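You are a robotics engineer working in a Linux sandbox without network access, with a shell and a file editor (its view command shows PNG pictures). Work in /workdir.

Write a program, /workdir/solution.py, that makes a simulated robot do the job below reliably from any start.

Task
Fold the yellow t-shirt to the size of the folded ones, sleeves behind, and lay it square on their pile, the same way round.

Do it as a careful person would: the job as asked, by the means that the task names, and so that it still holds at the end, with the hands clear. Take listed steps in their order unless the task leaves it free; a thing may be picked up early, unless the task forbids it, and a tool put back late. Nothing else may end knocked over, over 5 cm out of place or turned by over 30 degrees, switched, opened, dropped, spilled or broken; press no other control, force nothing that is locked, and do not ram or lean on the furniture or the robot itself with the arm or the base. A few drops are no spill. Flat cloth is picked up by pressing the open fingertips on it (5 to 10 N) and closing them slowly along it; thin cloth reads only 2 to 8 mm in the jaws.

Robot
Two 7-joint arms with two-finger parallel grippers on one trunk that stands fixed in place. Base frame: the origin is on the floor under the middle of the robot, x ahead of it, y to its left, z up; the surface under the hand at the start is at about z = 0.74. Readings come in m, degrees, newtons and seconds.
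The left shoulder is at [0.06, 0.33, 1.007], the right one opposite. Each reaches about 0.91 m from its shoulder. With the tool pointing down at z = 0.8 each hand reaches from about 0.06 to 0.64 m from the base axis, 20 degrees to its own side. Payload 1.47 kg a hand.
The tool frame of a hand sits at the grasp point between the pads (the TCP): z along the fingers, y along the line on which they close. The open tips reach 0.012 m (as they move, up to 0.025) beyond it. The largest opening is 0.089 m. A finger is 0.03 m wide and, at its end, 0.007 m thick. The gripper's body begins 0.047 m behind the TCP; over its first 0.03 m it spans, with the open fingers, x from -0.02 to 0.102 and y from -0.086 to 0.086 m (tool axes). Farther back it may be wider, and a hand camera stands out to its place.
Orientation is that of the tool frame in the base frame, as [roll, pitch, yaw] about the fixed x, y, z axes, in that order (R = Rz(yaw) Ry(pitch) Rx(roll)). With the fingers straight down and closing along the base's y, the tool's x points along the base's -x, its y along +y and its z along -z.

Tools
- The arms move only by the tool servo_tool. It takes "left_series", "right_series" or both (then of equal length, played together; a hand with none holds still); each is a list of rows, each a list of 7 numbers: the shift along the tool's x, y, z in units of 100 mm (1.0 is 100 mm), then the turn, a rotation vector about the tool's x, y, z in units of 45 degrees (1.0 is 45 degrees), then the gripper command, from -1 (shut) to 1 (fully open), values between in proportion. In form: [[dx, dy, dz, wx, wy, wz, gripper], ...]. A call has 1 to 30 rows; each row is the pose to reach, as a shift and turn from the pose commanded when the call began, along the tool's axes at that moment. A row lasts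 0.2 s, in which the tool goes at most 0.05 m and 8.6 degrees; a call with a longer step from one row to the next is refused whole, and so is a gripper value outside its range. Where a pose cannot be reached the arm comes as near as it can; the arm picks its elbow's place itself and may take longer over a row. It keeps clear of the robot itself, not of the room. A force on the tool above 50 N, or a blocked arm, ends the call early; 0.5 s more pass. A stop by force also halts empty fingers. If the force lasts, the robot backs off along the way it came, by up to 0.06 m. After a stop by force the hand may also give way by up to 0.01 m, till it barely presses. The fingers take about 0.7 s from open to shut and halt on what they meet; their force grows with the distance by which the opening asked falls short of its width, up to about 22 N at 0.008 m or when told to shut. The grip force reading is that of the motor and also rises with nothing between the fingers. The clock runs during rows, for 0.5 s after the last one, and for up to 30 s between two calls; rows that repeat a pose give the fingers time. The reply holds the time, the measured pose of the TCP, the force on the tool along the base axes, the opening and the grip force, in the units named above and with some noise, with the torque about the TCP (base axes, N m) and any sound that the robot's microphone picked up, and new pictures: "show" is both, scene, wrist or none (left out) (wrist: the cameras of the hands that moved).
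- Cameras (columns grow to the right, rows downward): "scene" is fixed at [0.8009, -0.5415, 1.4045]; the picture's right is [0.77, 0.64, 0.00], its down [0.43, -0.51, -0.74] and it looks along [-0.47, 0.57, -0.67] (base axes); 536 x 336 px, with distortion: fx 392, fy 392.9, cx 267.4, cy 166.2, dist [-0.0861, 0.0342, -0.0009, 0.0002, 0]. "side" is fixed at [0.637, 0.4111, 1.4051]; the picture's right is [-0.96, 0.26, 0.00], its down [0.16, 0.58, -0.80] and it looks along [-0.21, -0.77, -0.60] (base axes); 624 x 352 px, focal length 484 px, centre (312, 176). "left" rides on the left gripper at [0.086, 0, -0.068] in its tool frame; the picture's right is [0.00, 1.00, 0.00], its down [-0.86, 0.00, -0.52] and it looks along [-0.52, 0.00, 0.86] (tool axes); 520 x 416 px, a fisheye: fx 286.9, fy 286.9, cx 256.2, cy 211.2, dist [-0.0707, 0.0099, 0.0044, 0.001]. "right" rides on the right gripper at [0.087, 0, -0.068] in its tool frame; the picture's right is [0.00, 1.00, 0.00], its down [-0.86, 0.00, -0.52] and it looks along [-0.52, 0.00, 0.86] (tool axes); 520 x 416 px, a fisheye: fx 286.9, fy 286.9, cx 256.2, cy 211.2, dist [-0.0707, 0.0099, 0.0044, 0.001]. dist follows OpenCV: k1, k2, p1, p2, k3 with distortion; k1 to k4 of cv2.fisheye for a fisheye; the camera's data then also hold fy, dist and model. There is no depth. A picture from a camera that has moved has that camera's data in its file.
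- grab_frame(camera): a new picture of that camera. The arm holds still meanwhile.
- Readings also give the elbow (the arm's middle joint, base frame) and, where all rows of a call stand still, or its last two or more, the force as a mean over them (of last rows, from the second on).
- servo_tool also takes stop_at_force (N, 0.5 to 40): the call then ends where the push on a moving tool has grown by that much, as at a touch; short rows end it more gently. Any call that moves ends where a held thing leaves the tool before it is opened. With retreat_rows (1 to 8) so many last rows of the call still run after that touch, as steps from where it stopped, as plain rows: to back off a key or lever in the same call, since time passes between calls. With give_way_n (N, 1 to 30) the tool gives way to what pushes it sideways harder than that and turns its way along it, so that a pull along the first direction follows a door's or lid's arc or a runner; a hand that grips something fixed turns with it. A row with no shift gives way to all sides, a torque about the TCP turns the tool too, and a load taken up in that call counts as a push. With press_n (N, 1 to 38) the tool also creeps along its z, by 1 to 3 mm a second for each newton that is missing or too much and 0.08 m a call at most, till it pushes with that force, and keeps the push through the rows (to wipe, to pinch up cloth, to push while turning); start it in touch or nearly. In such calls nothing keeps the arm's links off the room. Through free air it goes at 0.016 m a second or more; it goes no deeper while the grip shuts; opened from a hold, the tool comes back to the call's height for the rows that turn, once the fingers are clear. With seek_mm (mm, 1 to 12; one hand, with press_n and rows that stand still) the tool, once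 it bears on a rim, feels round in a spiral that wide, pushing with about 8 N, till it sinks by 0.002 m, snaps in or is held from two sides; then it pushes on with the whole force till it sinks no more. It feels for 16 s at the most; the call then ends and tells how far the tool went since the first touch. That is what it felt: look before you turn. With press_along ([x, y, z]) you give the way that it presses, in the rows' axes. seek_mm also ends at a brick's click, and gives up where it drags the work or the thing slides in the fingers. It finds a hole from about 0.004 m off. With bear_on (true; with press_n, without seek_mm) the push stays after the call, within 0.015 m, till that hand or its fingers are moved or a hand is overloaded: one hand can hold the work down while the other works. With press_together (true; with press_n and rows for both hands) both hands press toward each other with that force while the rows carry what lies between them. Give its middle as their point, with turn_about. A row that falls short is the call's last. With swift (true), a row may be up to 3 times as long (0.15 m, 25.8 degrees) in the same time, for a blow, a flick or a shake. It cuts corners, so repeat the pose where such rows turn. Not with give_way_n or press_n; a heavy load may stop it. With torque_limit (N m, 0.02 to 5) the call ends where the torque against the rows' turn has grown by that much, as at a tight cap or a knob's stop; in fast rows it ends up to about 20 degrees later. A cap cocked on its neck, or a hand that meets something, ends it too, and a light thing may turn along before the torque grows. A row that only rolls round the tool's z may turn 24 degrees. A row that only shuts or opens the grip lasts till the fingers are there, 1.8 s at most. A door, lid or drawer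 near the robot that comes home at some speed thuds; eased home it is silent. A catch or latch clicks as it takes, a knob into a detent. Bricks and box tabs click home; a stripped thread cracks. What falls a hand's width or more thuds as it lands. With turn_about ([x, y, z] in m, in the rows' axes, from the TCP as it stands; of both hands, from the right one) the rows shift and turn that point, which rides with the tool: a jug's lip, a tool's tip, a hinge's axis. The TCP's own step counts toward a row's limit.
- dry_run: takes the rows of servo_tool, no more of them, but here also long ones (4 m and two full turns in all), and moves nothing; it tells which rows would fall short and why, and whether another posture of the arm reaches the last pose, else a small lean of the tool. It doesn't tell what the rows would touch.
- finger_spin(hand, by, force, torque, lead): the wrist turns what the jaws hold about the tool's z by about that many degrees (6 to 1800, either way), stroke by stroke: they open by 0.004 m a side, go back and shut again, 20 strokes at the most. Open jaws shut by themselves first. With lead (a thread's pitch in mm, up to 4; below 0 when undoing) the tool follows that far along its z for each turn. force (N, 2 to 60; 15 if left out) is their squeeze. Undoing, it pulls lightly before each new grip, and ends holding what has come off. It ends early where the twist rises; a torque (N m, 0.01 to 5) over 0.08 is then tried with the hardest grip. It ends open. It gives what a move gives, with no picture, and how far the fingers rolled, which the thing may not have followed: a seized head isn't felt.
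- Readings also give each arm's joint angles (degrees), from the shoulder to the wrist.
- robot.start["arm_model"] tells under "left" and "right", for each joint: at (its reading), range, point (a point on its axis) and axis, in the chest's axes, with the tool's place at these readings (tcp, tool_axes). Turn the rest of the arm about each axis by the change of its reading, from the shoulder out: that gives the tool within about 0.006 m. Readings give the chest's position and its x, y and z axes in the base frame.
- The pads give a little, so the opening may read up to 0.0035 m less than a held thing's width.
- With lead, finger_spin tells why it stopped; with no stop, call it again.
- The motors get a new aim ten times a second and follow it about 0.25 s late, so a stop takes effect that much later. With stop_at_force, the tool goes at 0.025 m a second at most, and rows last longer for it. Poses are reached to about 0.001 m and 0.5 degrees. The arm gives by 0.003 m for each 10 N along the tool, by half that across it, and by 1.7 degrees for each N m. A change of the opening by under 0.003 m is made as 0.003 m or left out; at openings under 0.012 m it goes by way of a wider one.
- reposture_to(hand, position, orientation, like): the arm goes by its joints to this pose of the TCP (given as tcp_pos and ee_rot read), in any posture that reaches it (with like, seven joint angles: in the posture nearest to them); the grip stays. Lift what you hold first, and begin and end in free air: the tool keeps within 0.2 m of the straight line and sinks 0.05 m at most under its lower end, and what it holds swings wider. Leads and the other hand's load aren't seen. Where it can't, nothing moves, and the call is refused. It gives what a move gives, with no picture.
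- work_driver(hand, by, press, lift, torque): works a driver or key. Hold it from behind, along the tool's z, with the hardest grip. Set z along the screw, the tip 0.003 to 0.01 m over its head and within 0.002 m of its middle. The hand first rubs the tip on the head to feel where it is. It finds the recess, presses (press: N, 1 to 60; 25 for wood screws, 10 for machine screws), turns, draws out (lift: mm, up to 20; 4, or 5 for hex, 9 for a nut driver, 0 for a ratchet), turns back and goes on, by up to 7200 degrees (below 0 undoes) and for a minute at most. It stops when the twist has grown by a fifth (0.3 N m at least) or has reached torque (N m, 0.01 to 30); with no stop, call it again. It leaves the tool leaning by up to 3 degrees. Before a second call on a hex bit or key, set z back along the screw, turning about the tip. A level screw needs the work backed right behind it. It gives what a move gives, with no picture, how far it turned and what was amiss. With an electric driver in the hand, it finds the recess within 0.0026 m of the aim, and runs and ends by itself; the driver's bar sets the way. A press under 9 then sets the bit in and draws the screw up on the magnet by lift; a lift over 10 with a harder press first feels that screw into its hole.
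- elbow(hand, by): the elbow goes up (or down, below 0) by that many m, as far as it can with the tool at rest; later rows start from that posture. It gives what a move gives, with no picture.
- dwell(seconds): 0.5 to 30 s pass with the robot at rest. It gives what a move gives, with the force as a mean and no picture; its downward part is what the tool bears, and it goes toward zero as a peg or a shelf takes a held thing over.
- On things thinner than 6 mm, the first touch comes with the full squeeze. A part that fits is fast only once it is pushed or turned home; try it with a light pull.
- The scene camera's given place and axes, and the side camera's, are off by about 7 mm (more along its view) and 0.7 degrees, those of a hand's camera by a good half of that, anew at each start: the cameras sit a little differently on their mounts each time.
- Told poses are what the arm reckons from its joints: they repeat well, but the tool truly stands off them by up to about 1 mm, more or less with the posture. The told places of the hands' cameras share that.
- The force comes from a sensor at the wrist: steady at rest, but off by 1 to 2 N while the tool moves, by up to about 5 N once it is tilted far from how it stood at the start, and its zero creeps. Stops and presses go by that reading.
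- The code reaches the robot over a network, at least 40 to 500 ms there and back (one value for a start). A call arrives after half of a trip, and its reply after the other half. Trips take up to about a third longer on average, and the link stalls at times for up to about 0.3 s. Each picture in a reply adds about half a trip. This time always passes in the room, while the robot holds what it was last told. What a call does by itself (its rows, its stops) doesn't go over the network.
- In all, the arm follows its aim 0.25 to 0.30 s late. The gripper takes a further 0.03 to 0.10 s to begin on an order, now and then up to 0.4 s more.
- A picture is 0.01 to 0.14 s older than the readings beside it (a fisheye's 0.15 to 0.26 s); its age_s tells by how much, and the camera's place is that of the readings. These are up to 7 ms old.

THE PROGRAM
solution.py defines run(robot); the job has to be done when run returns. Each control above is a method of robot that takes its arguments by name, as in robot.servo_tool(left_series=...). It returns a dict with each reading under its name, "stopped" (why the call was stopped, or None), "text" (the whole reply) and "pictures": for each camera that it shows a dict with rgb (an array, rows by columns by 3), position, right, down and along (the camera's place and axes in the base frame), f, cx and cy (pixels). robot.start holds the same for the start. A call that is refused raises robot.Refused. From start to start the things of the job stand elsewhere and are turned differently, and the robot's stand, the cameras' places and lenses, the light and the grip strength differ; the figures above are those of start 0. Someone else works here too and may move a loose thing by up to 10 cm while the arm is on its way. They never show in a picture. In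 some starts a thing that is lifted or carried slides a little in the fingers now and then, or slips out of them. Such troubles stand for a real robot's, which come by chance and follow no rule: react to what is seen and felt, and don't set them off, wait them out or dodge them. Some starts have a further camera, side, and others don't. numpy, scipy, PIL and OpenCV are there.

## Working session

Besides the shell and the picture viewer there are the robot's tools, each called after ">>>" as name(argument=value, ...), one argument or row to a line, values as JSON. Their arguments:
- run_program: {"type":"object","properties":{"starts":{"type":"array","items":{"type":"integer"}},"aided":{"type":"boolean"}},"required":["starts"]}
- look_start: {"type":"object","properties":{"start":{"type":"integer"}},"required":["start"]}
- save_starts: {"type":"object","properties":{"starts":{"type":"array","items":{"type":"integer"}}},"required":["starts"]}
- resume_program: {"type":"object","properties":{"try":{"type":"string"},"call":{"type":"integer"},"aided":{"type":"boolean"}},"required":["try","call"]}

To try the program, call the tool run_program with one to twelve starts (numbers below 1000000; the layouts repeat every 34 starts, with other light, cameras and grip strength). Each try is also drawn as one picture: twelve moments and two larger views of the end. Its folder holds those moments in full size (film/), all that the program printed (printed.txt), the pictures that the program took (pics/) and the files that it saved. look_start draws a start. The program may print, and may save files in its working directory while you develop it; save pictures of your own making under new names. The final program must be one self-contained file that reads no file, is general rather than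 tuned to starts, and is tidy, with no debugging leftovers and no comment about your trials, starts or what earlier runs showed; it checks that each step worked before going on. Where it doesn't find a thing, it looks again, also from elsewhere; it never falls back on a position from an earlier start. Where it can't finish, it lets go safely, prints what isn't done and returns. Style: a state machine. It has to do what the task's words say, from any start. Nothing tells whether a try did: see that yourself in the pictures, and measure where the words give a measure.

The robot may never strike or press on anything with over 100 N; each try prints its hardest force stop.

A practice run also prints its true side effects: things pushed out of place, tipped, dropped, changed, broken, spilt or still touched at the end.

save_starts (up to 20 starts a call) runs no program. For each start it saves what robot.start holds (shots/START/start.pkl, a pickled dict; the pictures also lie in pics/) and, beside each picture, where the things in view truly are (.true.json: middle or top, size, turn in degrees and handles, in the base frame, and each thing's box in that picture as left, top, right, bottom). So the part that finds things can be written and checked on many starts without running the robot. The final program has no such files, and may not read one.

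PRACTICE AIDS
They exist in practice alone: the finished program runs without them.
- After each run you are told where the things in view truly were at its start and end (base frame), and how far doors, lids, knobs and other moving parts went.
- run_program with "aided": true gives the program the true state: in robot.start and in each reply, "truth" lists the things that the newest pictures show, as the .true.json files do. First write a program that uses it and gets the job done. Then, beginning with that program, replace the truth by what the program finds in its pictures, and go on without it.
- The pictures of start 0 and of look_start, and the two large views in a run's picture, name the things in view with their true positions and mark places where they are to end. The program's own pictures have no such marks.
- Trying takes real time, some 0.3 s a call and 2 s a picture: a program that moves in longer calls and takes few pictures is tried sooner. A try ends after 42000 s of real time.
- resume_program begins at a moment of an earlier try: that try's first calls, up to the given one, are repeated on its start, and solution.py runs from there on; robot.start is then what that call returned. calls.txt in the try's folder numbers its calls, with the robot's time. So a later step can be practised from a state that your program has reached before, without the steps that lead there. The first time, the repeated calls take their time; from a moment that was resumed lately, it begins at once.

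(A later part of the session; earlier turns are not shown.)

```bash
cd /workdir; ls; wc -l core.py vision.py job.py dev.py
```

```text
__pycache__
core.py
dev.py
exp.py
job.py
lib.py
old
pics
runs
shots
solution.py
start0
tools
v
vision.py
  242 core.py
  304 vision.py
  772 job.py
   38 dev.py
 1356 total
```

```bash
cd /workdir; cat core.py
```

```text
import itertools

import numpy as np
import cv2
from scipy.ndimage import gaussian_filter1d, map_coordinates
from scipy.optimize import minimize
from scipy.spatial.transform import Rotation

HANDS = ("left", "right")
SIDE = {"left": 1, "right": -1}
SHOULDER = {"left": np.array([0.06, 0.33, 1.007]), "right": np.array([0.06, -0.33, 1.007])}
PARK = {"left": np.array([0.27, 0.50, 1.13]), "right": np.array([0.27, -0.50, 1.13])}
WRIST_BACK, WRIST_SIDE, ARM_RANGE = 0.247, 0.076, (0.165, 0.638)
OPEN = 0.089
DOWN = np.diag([-1.0, 1.0, -1.0])
CAMERA_AT = np.array([0.086, 0.0, -0.068])
CAMERA_TILT = 31.2


def unit(v):
    v = np.asarray(v, float)
    return v / (np.linalg.norm(v) + 1e-12)


def heading(v):
    return float(np.degrees(np.arctan2(v[1], v[0])))


def direction(deg):
    return np.array([np.cos(np.radians(deg)), np.sin(np.radians(deg))])


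def normal(v):
    return np.array([-v[1], v[0]])


def wrap(deg):
    return (deg + 180.0) % 360.0 - 180.0


def at(xy, z):
    return np.array([xy[0], xy[1], z], float)


def tip_length(width):
    """How far the fingertips reach beyond the TCP at this opening."""
    return np.sqrt(0.055 ** 2 - (width / 2 - 0.009) ** 2) - 0.030


class Pose:
    """A hand's place, its yaw (the heading of the side without the camera), the lean of
    its fingers from the vertical (a level vector, in degrees) and its opening."""

    def __init__(self, p, yaw, lean=(0.0, 0.0), width=OPEN):
        self.p, self.yaw = np.array(p, float), float(yaw)
        self.lean, self.width = np.array(lean, float), float(width)

    @property
    def R(self):
        tilt, turn = (cv2.Rodrigues(np.radians(axis))[0] for axis in ([self.lean[1], -self.lean[0], 0.0], [0.0, 0.0, self.yaw]))
        return tilt @ turn @ DOWN

    @property
    def tip(self):
        return self.p + self.R[:, 2] * tip_length(self.width)

    def but(self, **changes):
        return Pose(**{"p": self.p, "yaw": self.yaw, "lean": self.lean, "width": self.width, **changes})

    def moved(self, shift):
        return self.but(p=self.p + shift)

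    def towards(self, other, f):
        return Pose(self.p + f * (other.p - self.p), self.yaw + f * (other.yaw - self.yaw),
                    self.lean + f * (other.lean - self.lean), other.width)

    @staticmethod
    def read(reply, hand, near_yaw, width):
        R = Rotation.from_euler("xyz", reply[hand + "_ee_rot"], degrees=True).as_matrix()
        lean = unit(R[:2, 2]) * np.degrees(np.arccos(np.clip(-R[2, 2], -1, 1)))
        upright = Pose((0, 0, 0), 0, lean).R @ DOWN
        yaw = heading(-(upright.T @ R)[:2, 0])
        return Pose(reply[hand + "_tcp_pos"], near_yaw + wrap(yaw - near_yaw), lean, width)


def azimuth(hand, p):
    return heading(np.asarray(p)[:2] - SHOULDER[hand][:2])


def middle_yaw(hand, p):
    """The yaw at which the last joint is in the middle of its range."""
    return azimuth(hand, p) + (180.0 if hand == "left" else -180.0)


def own_yaw(hand, p, yaw):
    middle = middle_yaw(hand, p)
    return middle + wrap(yaw - middle)


def twist(hand, p, yaw):
    """By how many degrees the last joint comes near an end of its range."""
    return max(0.0, abs(yaw - middle_yaw(hand, p)) - 120)


def stretch(hand, pose):
    """The distance from the shoulder to the wrist."""
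    axis = pose.R[:, 2]
    v = pose.p - WRIST_BACK * axis - SHOULDER[hand]
    along = v @ axis
    return float(np.hypot(along, np.linalg.norm(v - along * axis) - WRIST_SIDE))


def camera_pose(hand, eye, yaw, tilt):
    """The pose that puts the hand's camera at `eye`, looking `tilt` degrees towards `yaw`."""
    pose = Pose(eye, own_yaw(hand, eye, yaw), direction(yaw) * (tilt - CAMERA_TILT))
    return pose.moved(-pose.R @ CAMERA_AT)


def fingers_at(tip, yaw, lean, width, finger=0):
    """The pose with the lowest point of the fingertips at the height of `tip`, and over it
    the middle between them, or the pad of the finger on the tool's +y or -y side."""
    pose = Pose((0, 0, 0), yaw, lean, width)
    R, reach = pose.R, tip_length(width)
    p = tip - R @ np.array([0.0, finger * width / 2, reach])
    p[2] = tip[2] - R[2, 2] * reach + 0.013 * abs(R[2, 0]) + (width / 2 + 0.006) * abs(R[2, 1])
    return pose.but(p=p)


def in_range(hand, pose):
    return ARM_RANGE[0] <= stretch(hand, pose) <= ARM_RANGE[1]


def reaching(hand, tip, yaw, lean=(0.0, 0.0), width=0.0):
    """The fingertips at `tip`, leaned as little more to or from the shoulder as the arm's range needs;
    None if there is no such lean."""
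    way = direction(azimuth(hand, tip))
    if stretch(hand, fingers_at(tip, yaw, lean, width)) < ARM_RANGE[0]:
        way = -way
    poses = (fingers_at(tip, yaw, np.add(lean, way * angle), width) for angle in range(0, 110, 2))
    return next((pose for pose in poses if in_range(hand, pose) and np.hypot(*pose.lean) <= 75), None)


def parked(hand):
    return Pose(PARK[hand], middle_yaw(hand, PARK[hand]))


def joined(*stations):
    """The hands' ways through these stations, each of which gives a pose for every hand."""
    return {hand: [station[hand] for station in stations] for hand in stations[0]}


class Arms:
    """Moves the hands through poses given in the base frame."""

    def __init__(self, robot):
        self.robot, self.reply = robot, dict(robot.start)
        self.pose = {}
        for hand in HANDS:
            width = self.reply[hand + "_grip_width"]
            width = 0.0 if width < 0.02 else width
            self.pose[hand] = Pose.read(self.reply, hand, 0.0, width)

    def force(self, hand):
        return np.array(self.reply[hand + "_contact_force"])

    def width(self, hand):
        return self.reply[hand + "_grip_width"]

    def rows(self, hand, poses):
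        p0, R0 = self.pose[hand].p, self.pose[hand].R
        return [[*map(float, R0.T @ (q.p - p0) * 10),
                 *map(float, Rotation.from_matrix(R0.T @ q.R).as_rotvec(degrees=True) / 45),
                 float(np.clip(2 * q.width / OPEN - 1, -1, 1))] for q in poses]

    def fill(self, ways, step, turn):
        """Cuts the hands' ways, played together, into rows of at most that step and turn."""
        count = max(len(way) for way in ways.values())
        ways = {h: [self.pose[h]] + way + way[-1:] * (count - len(way)) for h, way in ways.items()}
        steps = np.broadcast_to(step, count)
        paths = {h: [] for h in ways}
        for i in range(count):
            n = 1
            for way in ways.values():
                a, b = way[i], way[i + 1]
                angle = np.hypot(b.yaw - a.yaw, np.linalg.norm(b.lean - a.lean))
                n = max(n, int(np.ceil(max(np.linalg.norm(b.p - a.p) / steps[i], angle / turn))))
            for h, way in ways.items():
                paths[h] += [way[i].towards(way[i + 1], (k + 1) / n) for k in range(n)]
        return paths

    def blocked(self, ways):
        """Whether the hands could not follow these ways."""
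        if any(pose is None for way in ways.values() for pose in way):
            return True
        paths = self.fill(ways, 0.4, 100.0)
        return "fall short" in self.robot.dry_run(**{h + "_series": self.rows(h, path[:30]) for h, path in paths.items()})["text"]

    def move(self, ways, step=0.045, turn=8.0, hold=0, **options):
        """Plays the ways; true if the hands arrived."""
        ways = {h: list(way) if isinstance(way, (list, tuple)) else [way] for h, way in ways.items()}
        if any(pose is None for way in ways.values() for pose in way):
            return False
        paths = {h: path + path[-1:] * hold for h, path in self.fill(ways, step, turn).items()}
        while True:
            part = {h: path[:self.call_length(paths)] for h, path in paths.items()}
            reply = self.robot.servo_tool(**{h + "_series": self.rows(h, path) for h, path in part.items()}, **options)
            self.reply.update({"pictures": {}, **reply})
            arrived = all([self.note(h, path) for h, path in part.items()]) and not reply["stopped"]
            paths = {h: path[len(part[h]):] for h, path in paths.items()}
            if not arrived or not any(paths.values()):
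                return arrived

    def call_length(self, paths):
        """So many rows go into one call: 30 at most, and less than half a turn."""
        for k in range(1, 30):
            if any(k >= len(path) or abs(path[k].yaw - self.pose[h].yaw) > 160 for h, path in paths.items()):
                return k
        return 30

    def note(self, hand, path):
        """Keeps track of the commanded pose; under load it is not the measured one."""
        aim = path[-1]
        here = np.array(self.reply[hand + "_tcp_pos"])
        nearest = min(path[::-1], key=lambda q: np.linalg.norm(q.p - here))
        read = Pose.read(self.reply, hand, nearest.yaw, aim.width)
        arrived = np.linalg.norm(read.p - aim.p) < 0.012 and abs(read.yaw - aim.yaw) < 6
        pressing = arrived and not self.reply["stopped"] and self.force(hand)[2] > 2.5
        self.pose[hand] = aim if pressing else read
        return arrived

    def wound_up(self, hand):
        """Whether the shoulder's joints have drifted far from the posture with the elbow up."""
        joints = self.reply[hand + "_joint angles"]
        return abs(joints[0]) > 110 or abs(joints[2]) > 45

    def reposture(self, hand, pose):
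        """Goes to the pose by the joints, ending with the elbow up and the wrist untwisted."""
        turn = 1.0 if hand == "right" else -1.0
        like = [turn * azimuth(hand, pose.p), -20.0, 0.0, 115.0, 0.0, 85.0, 0.0]
        rpy = Rotation.from_matrix(pose.R).as_euler("xyz", degrees=True)
        self.reply.update(self.robot.reposture_to(hand=hand, position=pose.p.tolist(), orientation=rpy.tolist(), like=like))
        self.pose[hand] = Pose.read(self.reply, hand, pose.yaw, self.pose[hand].width)
```

```bash
cd /workdir; sed -n 1,400p job.py
```

```text
from vision import *
from dev import print

P = dict(press=4.5, shares=(.1, .22, .36, .52, .68, .84, 1), side_bias={1: (0.021, 0.018), 2: (0.014, 0.011)}, side_drop=0.014, relax=0.008,
         hem_depth=0.032, hem_inset=0.022, carry_depth=0.03, carry_tilt=6, attempts=3)

# ---------------------------------------------------------------- handling cloth

HOVER, HANG = 0.10, 0.44
GIVE = 0.0003
ONE_LAYER = 0.001


def hand_balls(pose):
    """The centres and radii of balls that cover the hand in that pose: fingers, body, camera and wrist."""
    half = pose.width / 2
    balls = np.array([(0, half + 0.003, 0.008, 0.016), (0, half + 0.02, -0.03, 0.022), (0, 0.025, -0.075, 0.034),
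                      (0.086, 0, -0.07, 0.026), (0.05, 0, -0.1, 0.02),
                      (0, 0, -0.12, 0.043), (0, 0, -0.16, 0.043), (0, 0, -0.2, 0.045), (0, 0, -WRIST_BACK, 0.052)])
    balls = np.vstack([balls, balls[:3] * [1, -1, 1, 1]])
    return pose.p + balls[:, :3] @ pose.R.T, balls[:, 3]


def hand_gap(left, right):
    """The room between the hands in these poses."""
    (a, a_radii), (b, b_radii) = hand_balls(left), hand_balls(right)
    return (np.linalg.norm(a[:, None] - b, axis=2) - a_radii[:, None] - b_radii).min()


class Trouble(Exception):
    """A step did not work."""


class OutOfReach(Trouble):
    """The arms cannot make a move, and have not begun it."""


class Unfinished(Exception):
    """The job cannot be finished."""


class Grip:
    """A pinch: the fingertips come down at `inner` and `outer` and meet at that share of the way between them.
    With a tilt, the inner finger stays higher, on top of the cloth."""

    def __init__(self, inner, outer, meet=0.0, tilt=0.0, z=TABLE, drawback=0.0):
        self.inner, self.outer, self.tilt, self.z, self.drawback = inner, outer, tilt, z, drawback
        self.spot = inner + meet * (outer - inner)
        self.inward, self.width = unit(inner - outer), float(np.linalg.norm(inner - outer))

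    def poses(self, hand, splay):
        """The open hand on the cloth, either way round, each with its drawback. It leans by `splay` as nearly as the arm's range allows."""
        found = []
        for side in (90, -90):
            yaw = own_yaw(hand, self.spot, heading(self.inward) + side)
            along = direction(yaw)
            leans = [(abs(rock - along @ splay) + 2 * max(0, abs(rock) - max(16, np.hypot(*splay))) + max(2 * tilt, -6 * tilt), rock, tilt)
                     for rock in range(-40, 23, 2) for tilt in range(-12, 13, 2)]
            for cost, rock, tilt in sorted(leans):
                pose = self.shut(Pose((0, 0, 0), yaw, along * rock + self.inward * (self.tilt + tilt)), 0)
                if in_range(hand, pose):
                    found.append((cost + self.drawback + twist(hand, pose.p, yaw), pose))
                    break
        return found

    def shut(self, pose, share):
        """The hand when it has shut by that share."""
        tip = at(self.inner + share * (self.spot - self.inner), self.z)
        return fingers_at(tip, pose.yaw, pose.lean, self.width * (1 - share), np.sign(pose.R[:2, 1] @ self.inward))


def flat_grip(spot, across, z=TABLE):
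    """Both fingers come down on the cloth and meet at that spot."""
    return Grip(spot + 0.025 * across, spot - 0.025 * across, meet=0.5, z=z)


def corner_grip(tip, inward, angle):
    """Across a corner, where it is about as wide as the open fingers."""
    return flat_grip(tip + inward * np.clip(0.029 / np.tan(np.radians(angle / 2)), 0.014, 0.03), normal(inward))


def edge_grip(cloth, place, inward, depth, width, **details):
    """Over the cloth's edge where the line through `place` along `inward` meets it."""
    frame = Frame(place, heading(inward))
    line = np.arange(-0.08, 0.08, 0.001)
    inside = cloth.depth(frame.place(np.stack(np.meshgrid(line, np.linspace(-0.012, 0.012, 7)), axis=-1))) > 0
    if not inside.any():
        raise Trouble("there is no cloth where its edge should be")
    edges = line[np.argmax(inside[inside.any(axis=1)], axis=1)]
    inner = np.median(edges) + depth
    return Grip(frame.place([inner, 0]), frame.place([max(min(inner - width, edges.min() - 0.008), inner - OPEN), 0]), **details)


def end_grips(cloth, frame, side, inset, depth, turns, **details):
    """Grips over the cloth's end that lies against `u`, so far in from its corner on that side: straight, or turned towards the side."""
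    points = frame.local(cloth.cells) * [1, side]
    points = points[(points[:, 0] < 0.07) & (points[:, 1] > 0.04)]
    if not len(points):
        raise Trouble("a corner of the shirt is not there")
    corner = points[np.argmax(points[:, 1] - points[:, 0])]
    edge = points[np.abs(points[:, 0] - corner[0] - 0.015) < 0.006, 1].max(initial=corner[1])
    place = frame.place([corner[0] + 0.015, side * (edge - inset)])
    return [edge_grip(cloth, place, direction(frame.angle - side * turn), depth, depth + 0.018, drawback=0.5 * abs(turn), **details) for turn in turns]


def leaving(hand, pose, way, width):
    """The way on which a hand opens and draws off the cloth, along `way` and then up."""
    if pose is None:
        return [None]
    tip = pose.tip + at(way * width / 2, -0.013 * abs(pose.R[2, 0]))
    steps = ((0.0, 0.0), (0.012, 0.005), (0.025, 0.035), (0.025, HOVER))
    return [reaching(hand, tip + at(way * shift, rise), pose.yaw, pose.lean, width) for shift, rise in steps]


class Hands(Arms):
    """Looks, pinches and lets go with the hands."""

    def __init__(self, robot):
        super().__init__(robot)
        self.mount = {hand: mount_error(robot.start["pictures"][hand]) for hand in HANDS}
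        self.table_colour = {}

    def go(self, ways, *args, **options):
        if not self.move(ways, *args, **options):
            raise Trouble(self.reply["stopped"] or "a hand did not arrive")

    def travel(self, poses, **options):
        """Empty hands go quickly to these poses; a hand without one goes out of the way."""
        ways = {h: poses.get(h) or parked(h) for h in HANDS if h in poses or np.linalg.norm(self.pose[h].p - PARK[h]) > 0.05}
        if ways:
            self.go(ways, 0.12, 20, swift=True, **options)

    def unwind(self, hands):
        for hand in hands:
            try:
                self.reposture(hand, parked(hand))
            except self.robot.Refused:
                self.move({hand: parked(hand)})

    def picture(self, hand):
        """The picture that came with the last move, with the camera's place put right."""
        picture = {key: np.array(value) for key, value in self.reply["pictures"][hand].items()}
        picture["position"] = picture["position"] + self.mount[hand] @ [picture["right"], picture["down"]]
        picture["table colour"] = self.table_colour.setdefault(hand, table_colour(picture))
        return picture

    def look(self, eyes, tilt):
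        """Pictures from the hands' cameras at these places, looking down and a little towards the robot."""
        self.travel({h: camera_pose(h, eye, 180, tilt) for h, eye in eyes.items()}, hold=2, show="wrist")
        pictures = [self.picture(h) for h in eyes]
        self.unwind(filter(self.wound_up, HANDS))
        return pictures

    def look_at(self, hand, place, height, aside=0.0):
        """A picture from that height over a place, which shows clear of the fingers."""
        eye = np.array([max(place[0], 0.42), place[1] + aside, place[2] + height])
        while True:
            tilt = 19 + np.degrees(np.arctan2(eye[0] - place[0], eye[2] - place[2]))
            if stretch(hand, camera_pose(hand, eye, 180, tilt)) < ARM_RANGE[1]:
                return self.look({hand: eye}, tilt)[0]
            eye = eye + 0.01 * unit(SHOULDER[hand] - eye)

    def can(self, pinches, ways):
        """Whether the hands can come down for these pinches and then follow these ways, an idle hand out of the way."""
        return not self.blocked({h: [pinches[h][1].moved([0, 0, HOVER]), pinches[h][1]] + ways[h] if h in pinches else [parked(h)] for h in HANDS})

    def feel(self, hand, pose):
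        """The height at which the fingertips touch something, from above that pose down to the table."""
        self.travel({hand: pose.moved([0, 0, HOVER])})
        self.move({hand: pose.moved([0, 0, TABLE - pose.tip[2]])}, stop_at_force=4.0)
        return self.pose[hand].tip[2]

    def pinch(self, pinches, cloth):
        """Presses the open fingertips on the cloth and shuts them along it. A pinch is a grip and the hand's pose for it."""
        poses = {h: pose for h, (_, pose) in pinches.items()}
        print("pinch", {h: (g.spot.round(3).tolist(), round(heading(g.inward)), round(q.yaw), round(q.lean @ direction(q.yaw)), round(q.lean @ g.inward)) for h, (g, q) in pinches.items()})
        self.travel({h: pose.moved([0, 0, HOVER]) for h, pose in poses.items()}, hold=1, show="wrist")
        if not all(cloth.still_there(self.picture(h), grip.spot) for h, (grip, _) in pinches.items()):
            raise Trouble("the shirt has been moved")
        free = {h: self.force(h)[2] for h in poses}
        self.go({h: pose.moved([0, 0, 0.014]) for h, pose in poses.items()}, stop_at_force=10.0)
        self.go(poses, 0.0075, show="wrist")
        sink = dict.fromkeys(poses, 0.0)
        for _ in range(5):
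            push = {h: self.force(h)[2] - free[h] for h in poses}
            for h in poses:
                sink[h] += 0.002 if push[h] < 1.5 else GIVE * (np.clip(push[h], P["press"], 1.6 * P["press"]) - push[h])
            if min(push.values()) >= 1.5:
                break
            self.go({h: pose.moved([0, 0, -sink[h]]) for h, pose in poses.items()})
        else:
            raise Trouble("the fingers do not feel the table")
        self.go({h: [grip.shut(pose, share).moved([0, 0, -sink[h]]) for share in P["shares"]] for h, (grip, pose) in pinches.items()}, show="wrist")
        self.expect_hold(pinches, "the pinch caught no cloth")

    def holding(self):
        return [h for h in HANDS if self.pose[h].width < 0.005 and self.width(h) > ONE_LAYER]

    def expect_hold(self, hands, complaint="the shirt slipped from the fingers"):
        if set(hands) - set(self.holding()):
            raise Trouble(complaint)

    def let_go(self, away, width):
        """Opens the hands and draws them off the cloth, each along its direction."""
        if not self.move({h: leaving(h, self.pose[h], way, width) for h, way in away.items()}):
            self.clear()

    def clear(self):
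        """Opens the hands wherever they are and lifts them clear of the cloth."""
        ways = {}
        for hand in HANDS:
            if self.pose[hand].p[2] < TABLE + 0.2 or self.pose[hand].width < 0.005:
                pose = self.pose[hand].but(width=max(self.pose[hand].width, 0.03))
                raised = reaching(hand, at(pose.tip, max(pose.tip[2], TABLE + 0.2)), pose.yaw, pose.lean, pose.width)
                ways[hand] = [pose.moved([0, 0, 0.004]), raised or pose.moved([0, 0, 0.05])]
        if ways and not self.move(ways):
            for hand, way in ways.items():
                self.move({hand: way[-1]})


# ---------------------------------------------------------------- the job

class Job:
    """Each state looks, does one step of the job and names the state that comes next."""

    def __init__(self, robot):
        self.hands = Hands(robot)
        self.table = self.pile = self.pile_size = self.pile_height = None
        self.cloth = self.shirt_at = self.hem = self.body = None
        self.sleeves = self.front_up = self.resume = None
        self.lays, self.holds, self.attempt = [None], [], 1

    # -- looking

    def look_round(self):
        """Pictures of the whole table, from four places."""
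        return [picture for y in (0.32, 0.15)
                for picture in self.hands.look({"left": at((0.5, y), TABLE + 0.55), "right": at((0.5, -y), TABLE + 0.55)}, 10)]

    def find_shirt(self, height=0.5, z=TABLE + 0.004):
        """Looks at the shirt from above, again and from elsewhere until the whole of it is in view."""
        for aside in (0.0, 0.0, 0.05, -0.05):
            hand = "left" if self.shirt_at[1] > 0 else "right"
            self.cloth = View(self.hands.look_at(hand, at(self.shirt_at, z), height, aside), z, self.shirt_at).shirt()
            if self.cloth and not self.cloth.cut_off:
                self.shirt_at = self.cloth.centre
                return self.cloth
            height += 0.06
            self.shirt_at = self.cloth.centre if self.cloth else find_on_table(self.look_round())[0]
            if self.shirt_at is None:
                break
        raise Unfinished("the yellow shirt is not in view")

    def find_pile(self, near):
        """Measures the top of the pile from two sides, looking round for it if it is not wholly in view.
        The print on it gives its height; its rounded edges hide a little of its size."""
        def tops(z):
            return [View(picture, z, near, 0.3).pile_top() for picture in pictures]

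        levels = TABLE + np.array([0.04, 0.08])
        for _ in range(3):
            if near is not None:
                pictures = [self.hands.look_at("left", at(near, TABLE), 0.48, aside) for aside in (0.09, -0.09)]
                seen = [tops(z) for z in levels]
                if all(top and not top.cut_off for pair in seen for top in pair):
                    break
            near = find_on_table(self.look_round())[1]
        else:
            raise Unfinished("the pile is not in view")
        gaps = [np.subtract(*(top.print_cells[:, 1].mean() for top in pair)) for pair in seen]
        self.pile_height = np.polyfit(gaps, levels, 1)[1]
        frames, sizes = zip(*map(fit_folded, tops(self.pile_height)))
        self.pile = Frame(np.mean([f.origin for f in frames], axis=0), heading(sum(f.u for f in frames)))
        self.pile_size = np.mean(sizes, axis=0) + [0.013, 0.009]
        print("pile", self.pile.origin.round(4), round(self.pile.angle, 1), self.pile_size.round(4), round(self.pile_height, 4))

    def on_pile(self, cloth):
        return np.mean(self.pile.outside(cloth.cells, self.pile_size) == 0) > 0.3

    def begin_afresh(self, reason):
        """Counts a failed attempt at folding; true if there is to be another."""
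        print(f"Attempt {self.attempt}: {reason}.")
        self.attempt += 1
        return self.attempt <= P["attempts"]

    # -- choosing places and grips

    def place_for(self, outline, angles, nearest, drawback, length=np.inf):
        """The frame in which cloth of that outline has room on the table with the least drawback, that length of it no nearer to the robot
        than `nearest`. Turned towards the robot, it is drawn nearer as far as the hands need to reach the corners at its origin."""
        rim, rated = np.vstack([along_outline(outline * [1, share], 0.02) for share in (1, 0.4)]), []
        for angle, y in itertools.product(angles, np.arange(-0.5, 0.3, 0.01)):
            frame = Frame((nearest - Frame((0, 0), angle).place(rim[rim[:, 0] < length])[:, 0].min(), y), angle)
            arms = [frame.place([0.03, -SIDE[h] * 0.075]) - SHOULDER[h][:2] for h in HANDS]
            beyond_reach = max(np.linalg.norm(arm) - 0.73 - 0.055 * (unit(arm) @ frame.v) ** 2 for arm in arms)
            drawn = max(0.0, 1.15 * beyond_reach) if frame.u[0] < -0.8 else 0.0
            frame = Frame(frame.origin - [drawn, 0], angle)
            room = min(self.table.room(frame.place(rim)), self.pile.outside(frame.place(rim), self.pile_size).min() + 0.012)
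            overhang = max(0.0, self.table.edge + 0.015 - nearest + drawn)
            rated.append((100 * max(0.0, 0.1 - room) ** 2 + 50 * max(0.0, 0.055 - room) + 100 * overhang ** 2 + drawback(frame), frame))
        return min(rated, key=lambda r: r[0])[1]

    def place_to_spread(self, width):
        """Where the shirt can be laid down from two holds that far apart."""
        side = width / 2 + 0.025
        outline = np.array([[0, side], [0.1, side], [0.3, 0.15], [0.45, 0.13], [0.45, -0.13], [0.3, -0.15], [0.1, -side], [0, -side]])
        return self.place_for(outline, [0], max(self.table.edge + 0.045, 0.29), lambda frame: abs(frame.origin[1]))

    def place_to_draw_out(self, hand):
        """Where the shirt can be drawn out to its full length from one hold."""
        def drawback(frame):
            end = frame.place([0.5, 0])
            return abs(frame.place([0.25, 0])[1]) + max(0.0, end[0] - 0.65) + 3 * max(0.0, np.linalg.norm(end - SHOULDER[hand][:2]) - 0.72)

        outline = np.array([[0, 0.07], [0.5, 0.09], [0.5, -0.09], [0, -0.07]])
        return self.place_for(outline, range(-75, 1, 15), max(self.table.edge + 0.045, 0.33), drawback)

    def place_to_turn(self):
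        """Where the hem can be laid down so that either hand reaches either of its corners."""
        def drawback(frame):
            reach = np.linalg.norm(frame.place([0.2, 0.15]) - SHOULDER["left"][:2])
            return abs(frame.origin[1]) + 0.004 * abs(frame.angle + 90 - 100 * frame.origin[1]) + 4 * max(0.0, reach - 0.85)

        outline = np.array([[-0.02, 0.16], [0.36, 0.17], [0.36, -0.17], [-0.02, -0.16]])
        return self.place_for(outline, range(-105, -84, 5), max(self.table.edge + 0.025, 0.31), drawback, 0.04)

    def place_to_fold(self):
        """Where the shirt can lie flat with its collar towards the robot, with room for a hand beside each corner of the hem."""
        outline = np.vstack([[[0.0, 0.185], [0.05, 0.185], [0.1, HALF_BODY]], SHIRT[1:-1], [[0.1, -HALF_BODY], [0.05, -0.185], [0.0, -0.185]]])
        return self.place_for(outline, range(165, 205, 5), max(self.table.edge + 0.035, 0.3),
                              lambda frame: abs(frame.place([0.15, 0])[1]) + 0.005 * abs(frame.angle - 180))

    def meets_pile(self, pose):
        centres, radii = hand_balls(pose)
        gaps = np.hypot(self.pile.outside(centres[:, :2], self.pile_size), np.maximum(centres[:, 2] - self.pile_height, 0))
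        return np.any(gaps < radii + 0.008)

    def can(self, pinches, ways):
        """Whether the hands can make these pinches and then follow these ways, clear of the pile and of each other."""
        return (all(pose and not self.meets_pile(pose) for way in ways.values() for pose in way)
                and (len(ways) == 1 or min(map(hand_gap, *ways.values())) > 0.005) and self.hands.can(pinches, ways))

    def pinches(self, hand, grips, splay=(0.0, 0.0)):
        """The ways for that hand to take one of these grips, each with its drawback; things close by count as one."""
        def crowding(centres, radii):
            return 4000 * max(0.0, 0.04 - self.table.room(centres[:, :2], radii))

        return [(drawback + crowding(*hand_balls(pose)), grip, pose)
                for grip in grips for drawback, pose in grip.poses(hand, splay) if not self.meets_pile(pose)]

    def singles(self, grips):
        """The ways for one hand to take one of these grips, each with its drawback."""
        return [(drawback + 100 * np.linalg.norm(pose.p - SHOULDER[h]), {h: (grip, pose)})
                for h in HANDS for drawback, grip, pose in self.pinches(h, grips)]

    def pairs(self, grips, splays=(0,)):
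        """The ways for both hands to take their grips together, each with its drawback.
        The wrists lean apart by the least of these angles that leaves room between the hands."""
        line, found = unit(grips["left"][0].spot - grips["right"][0].spot), {}
        for splay in splays:
            for pair in itertools.product(*(self.pinches(h, grips[h], -SIDE[h] * splay * line) for h in HANDS)):
                drawbacks, taken, poses = zip(*pair)
                if hand_gap(*poses) > 0.012:
                    cameras_between = sum(SIDE[h] * direction(pose.yaw) @ line > 0.5 for h, pose in zip(HANDS, poses))
                    found.setdefault((*taken, *(round(pose.yaw) for pose in poses)),
                                     (sum(drawbacks) + 2 * splay + 40 * cameras_between ** 2, dict(zip(HANDS, zip(taken, poses)))))
        return list(found.values())

    # -- moving the cloth

    def take_up(self, pinches):
        """Pinches the shirt in order to lift it; what is known of the way it was laid then no longer holds."""
        self.hands.pinch(pinches, self.cloth)
        self.lays.append(None)
        self.front_up, self.hem, self.holds = None, None, []

    def hang_and_lay(self, name, grips, across, place_for, travels, drag=0.0):
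        """Takes the shirt up with both hands, draws it taut and lays it down so that it trails along `u` from the origin of the frame
        that `place_for` gives for its width. `across` gives for each hand the way towards the other one in the cloth."""
        hands, front_up = self.hands, self.front_up
        span = grips["left"][0].spot - grips["right"][0].spot
        gap = max(0.2, np.linalg.norm(span) - 0.02)
        wide = max(gap + 0.04, 0.3)
        place = place_for(wide)
        line = place.v if place.u[0] > -0.8 else -place.v
        turns_over = (normal(self.cloth.centre - grips["left"][0].spot) @ span) * (place.v @ line) < 0

        def hold(yaws, u, height, gap):
            return {h: reaching(h, at(place.place([u, 0]) + SIDE[h] * line * gap / 2, TABLE + height), yaws[h]) for h in HANDS}

        def laying(yaws, travel, gap):
            slope = [(share * travel, share * (travel - drag) + 0.01) for share in (0.8, 0.4)]
            return [hold(yaws, u, height, gap) for u, height in ((travel, HANG), *slope, (0.015, 0.025), (0.0, 0.012))]

        options = []
        for drawback, pinches in self.pairs(grips):
            yaws = {h: pose.yaw + wrap(heading(-SIDE[h] * line) - heading(across[h])) for h, (_, pose) in pinches.items()}
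            drawback += sum(twist(h, place.origin + SIDE[h] * line * 0.15, yaws[h]) for h in HANDS)
            options += [(drawback + 300 * (travels[0] - travel), travel, pinches, yaws) for travel in travels]
        for _, travel, pinches, yaws in sorted(options, key=lambda option: option[0])[:30]:
```

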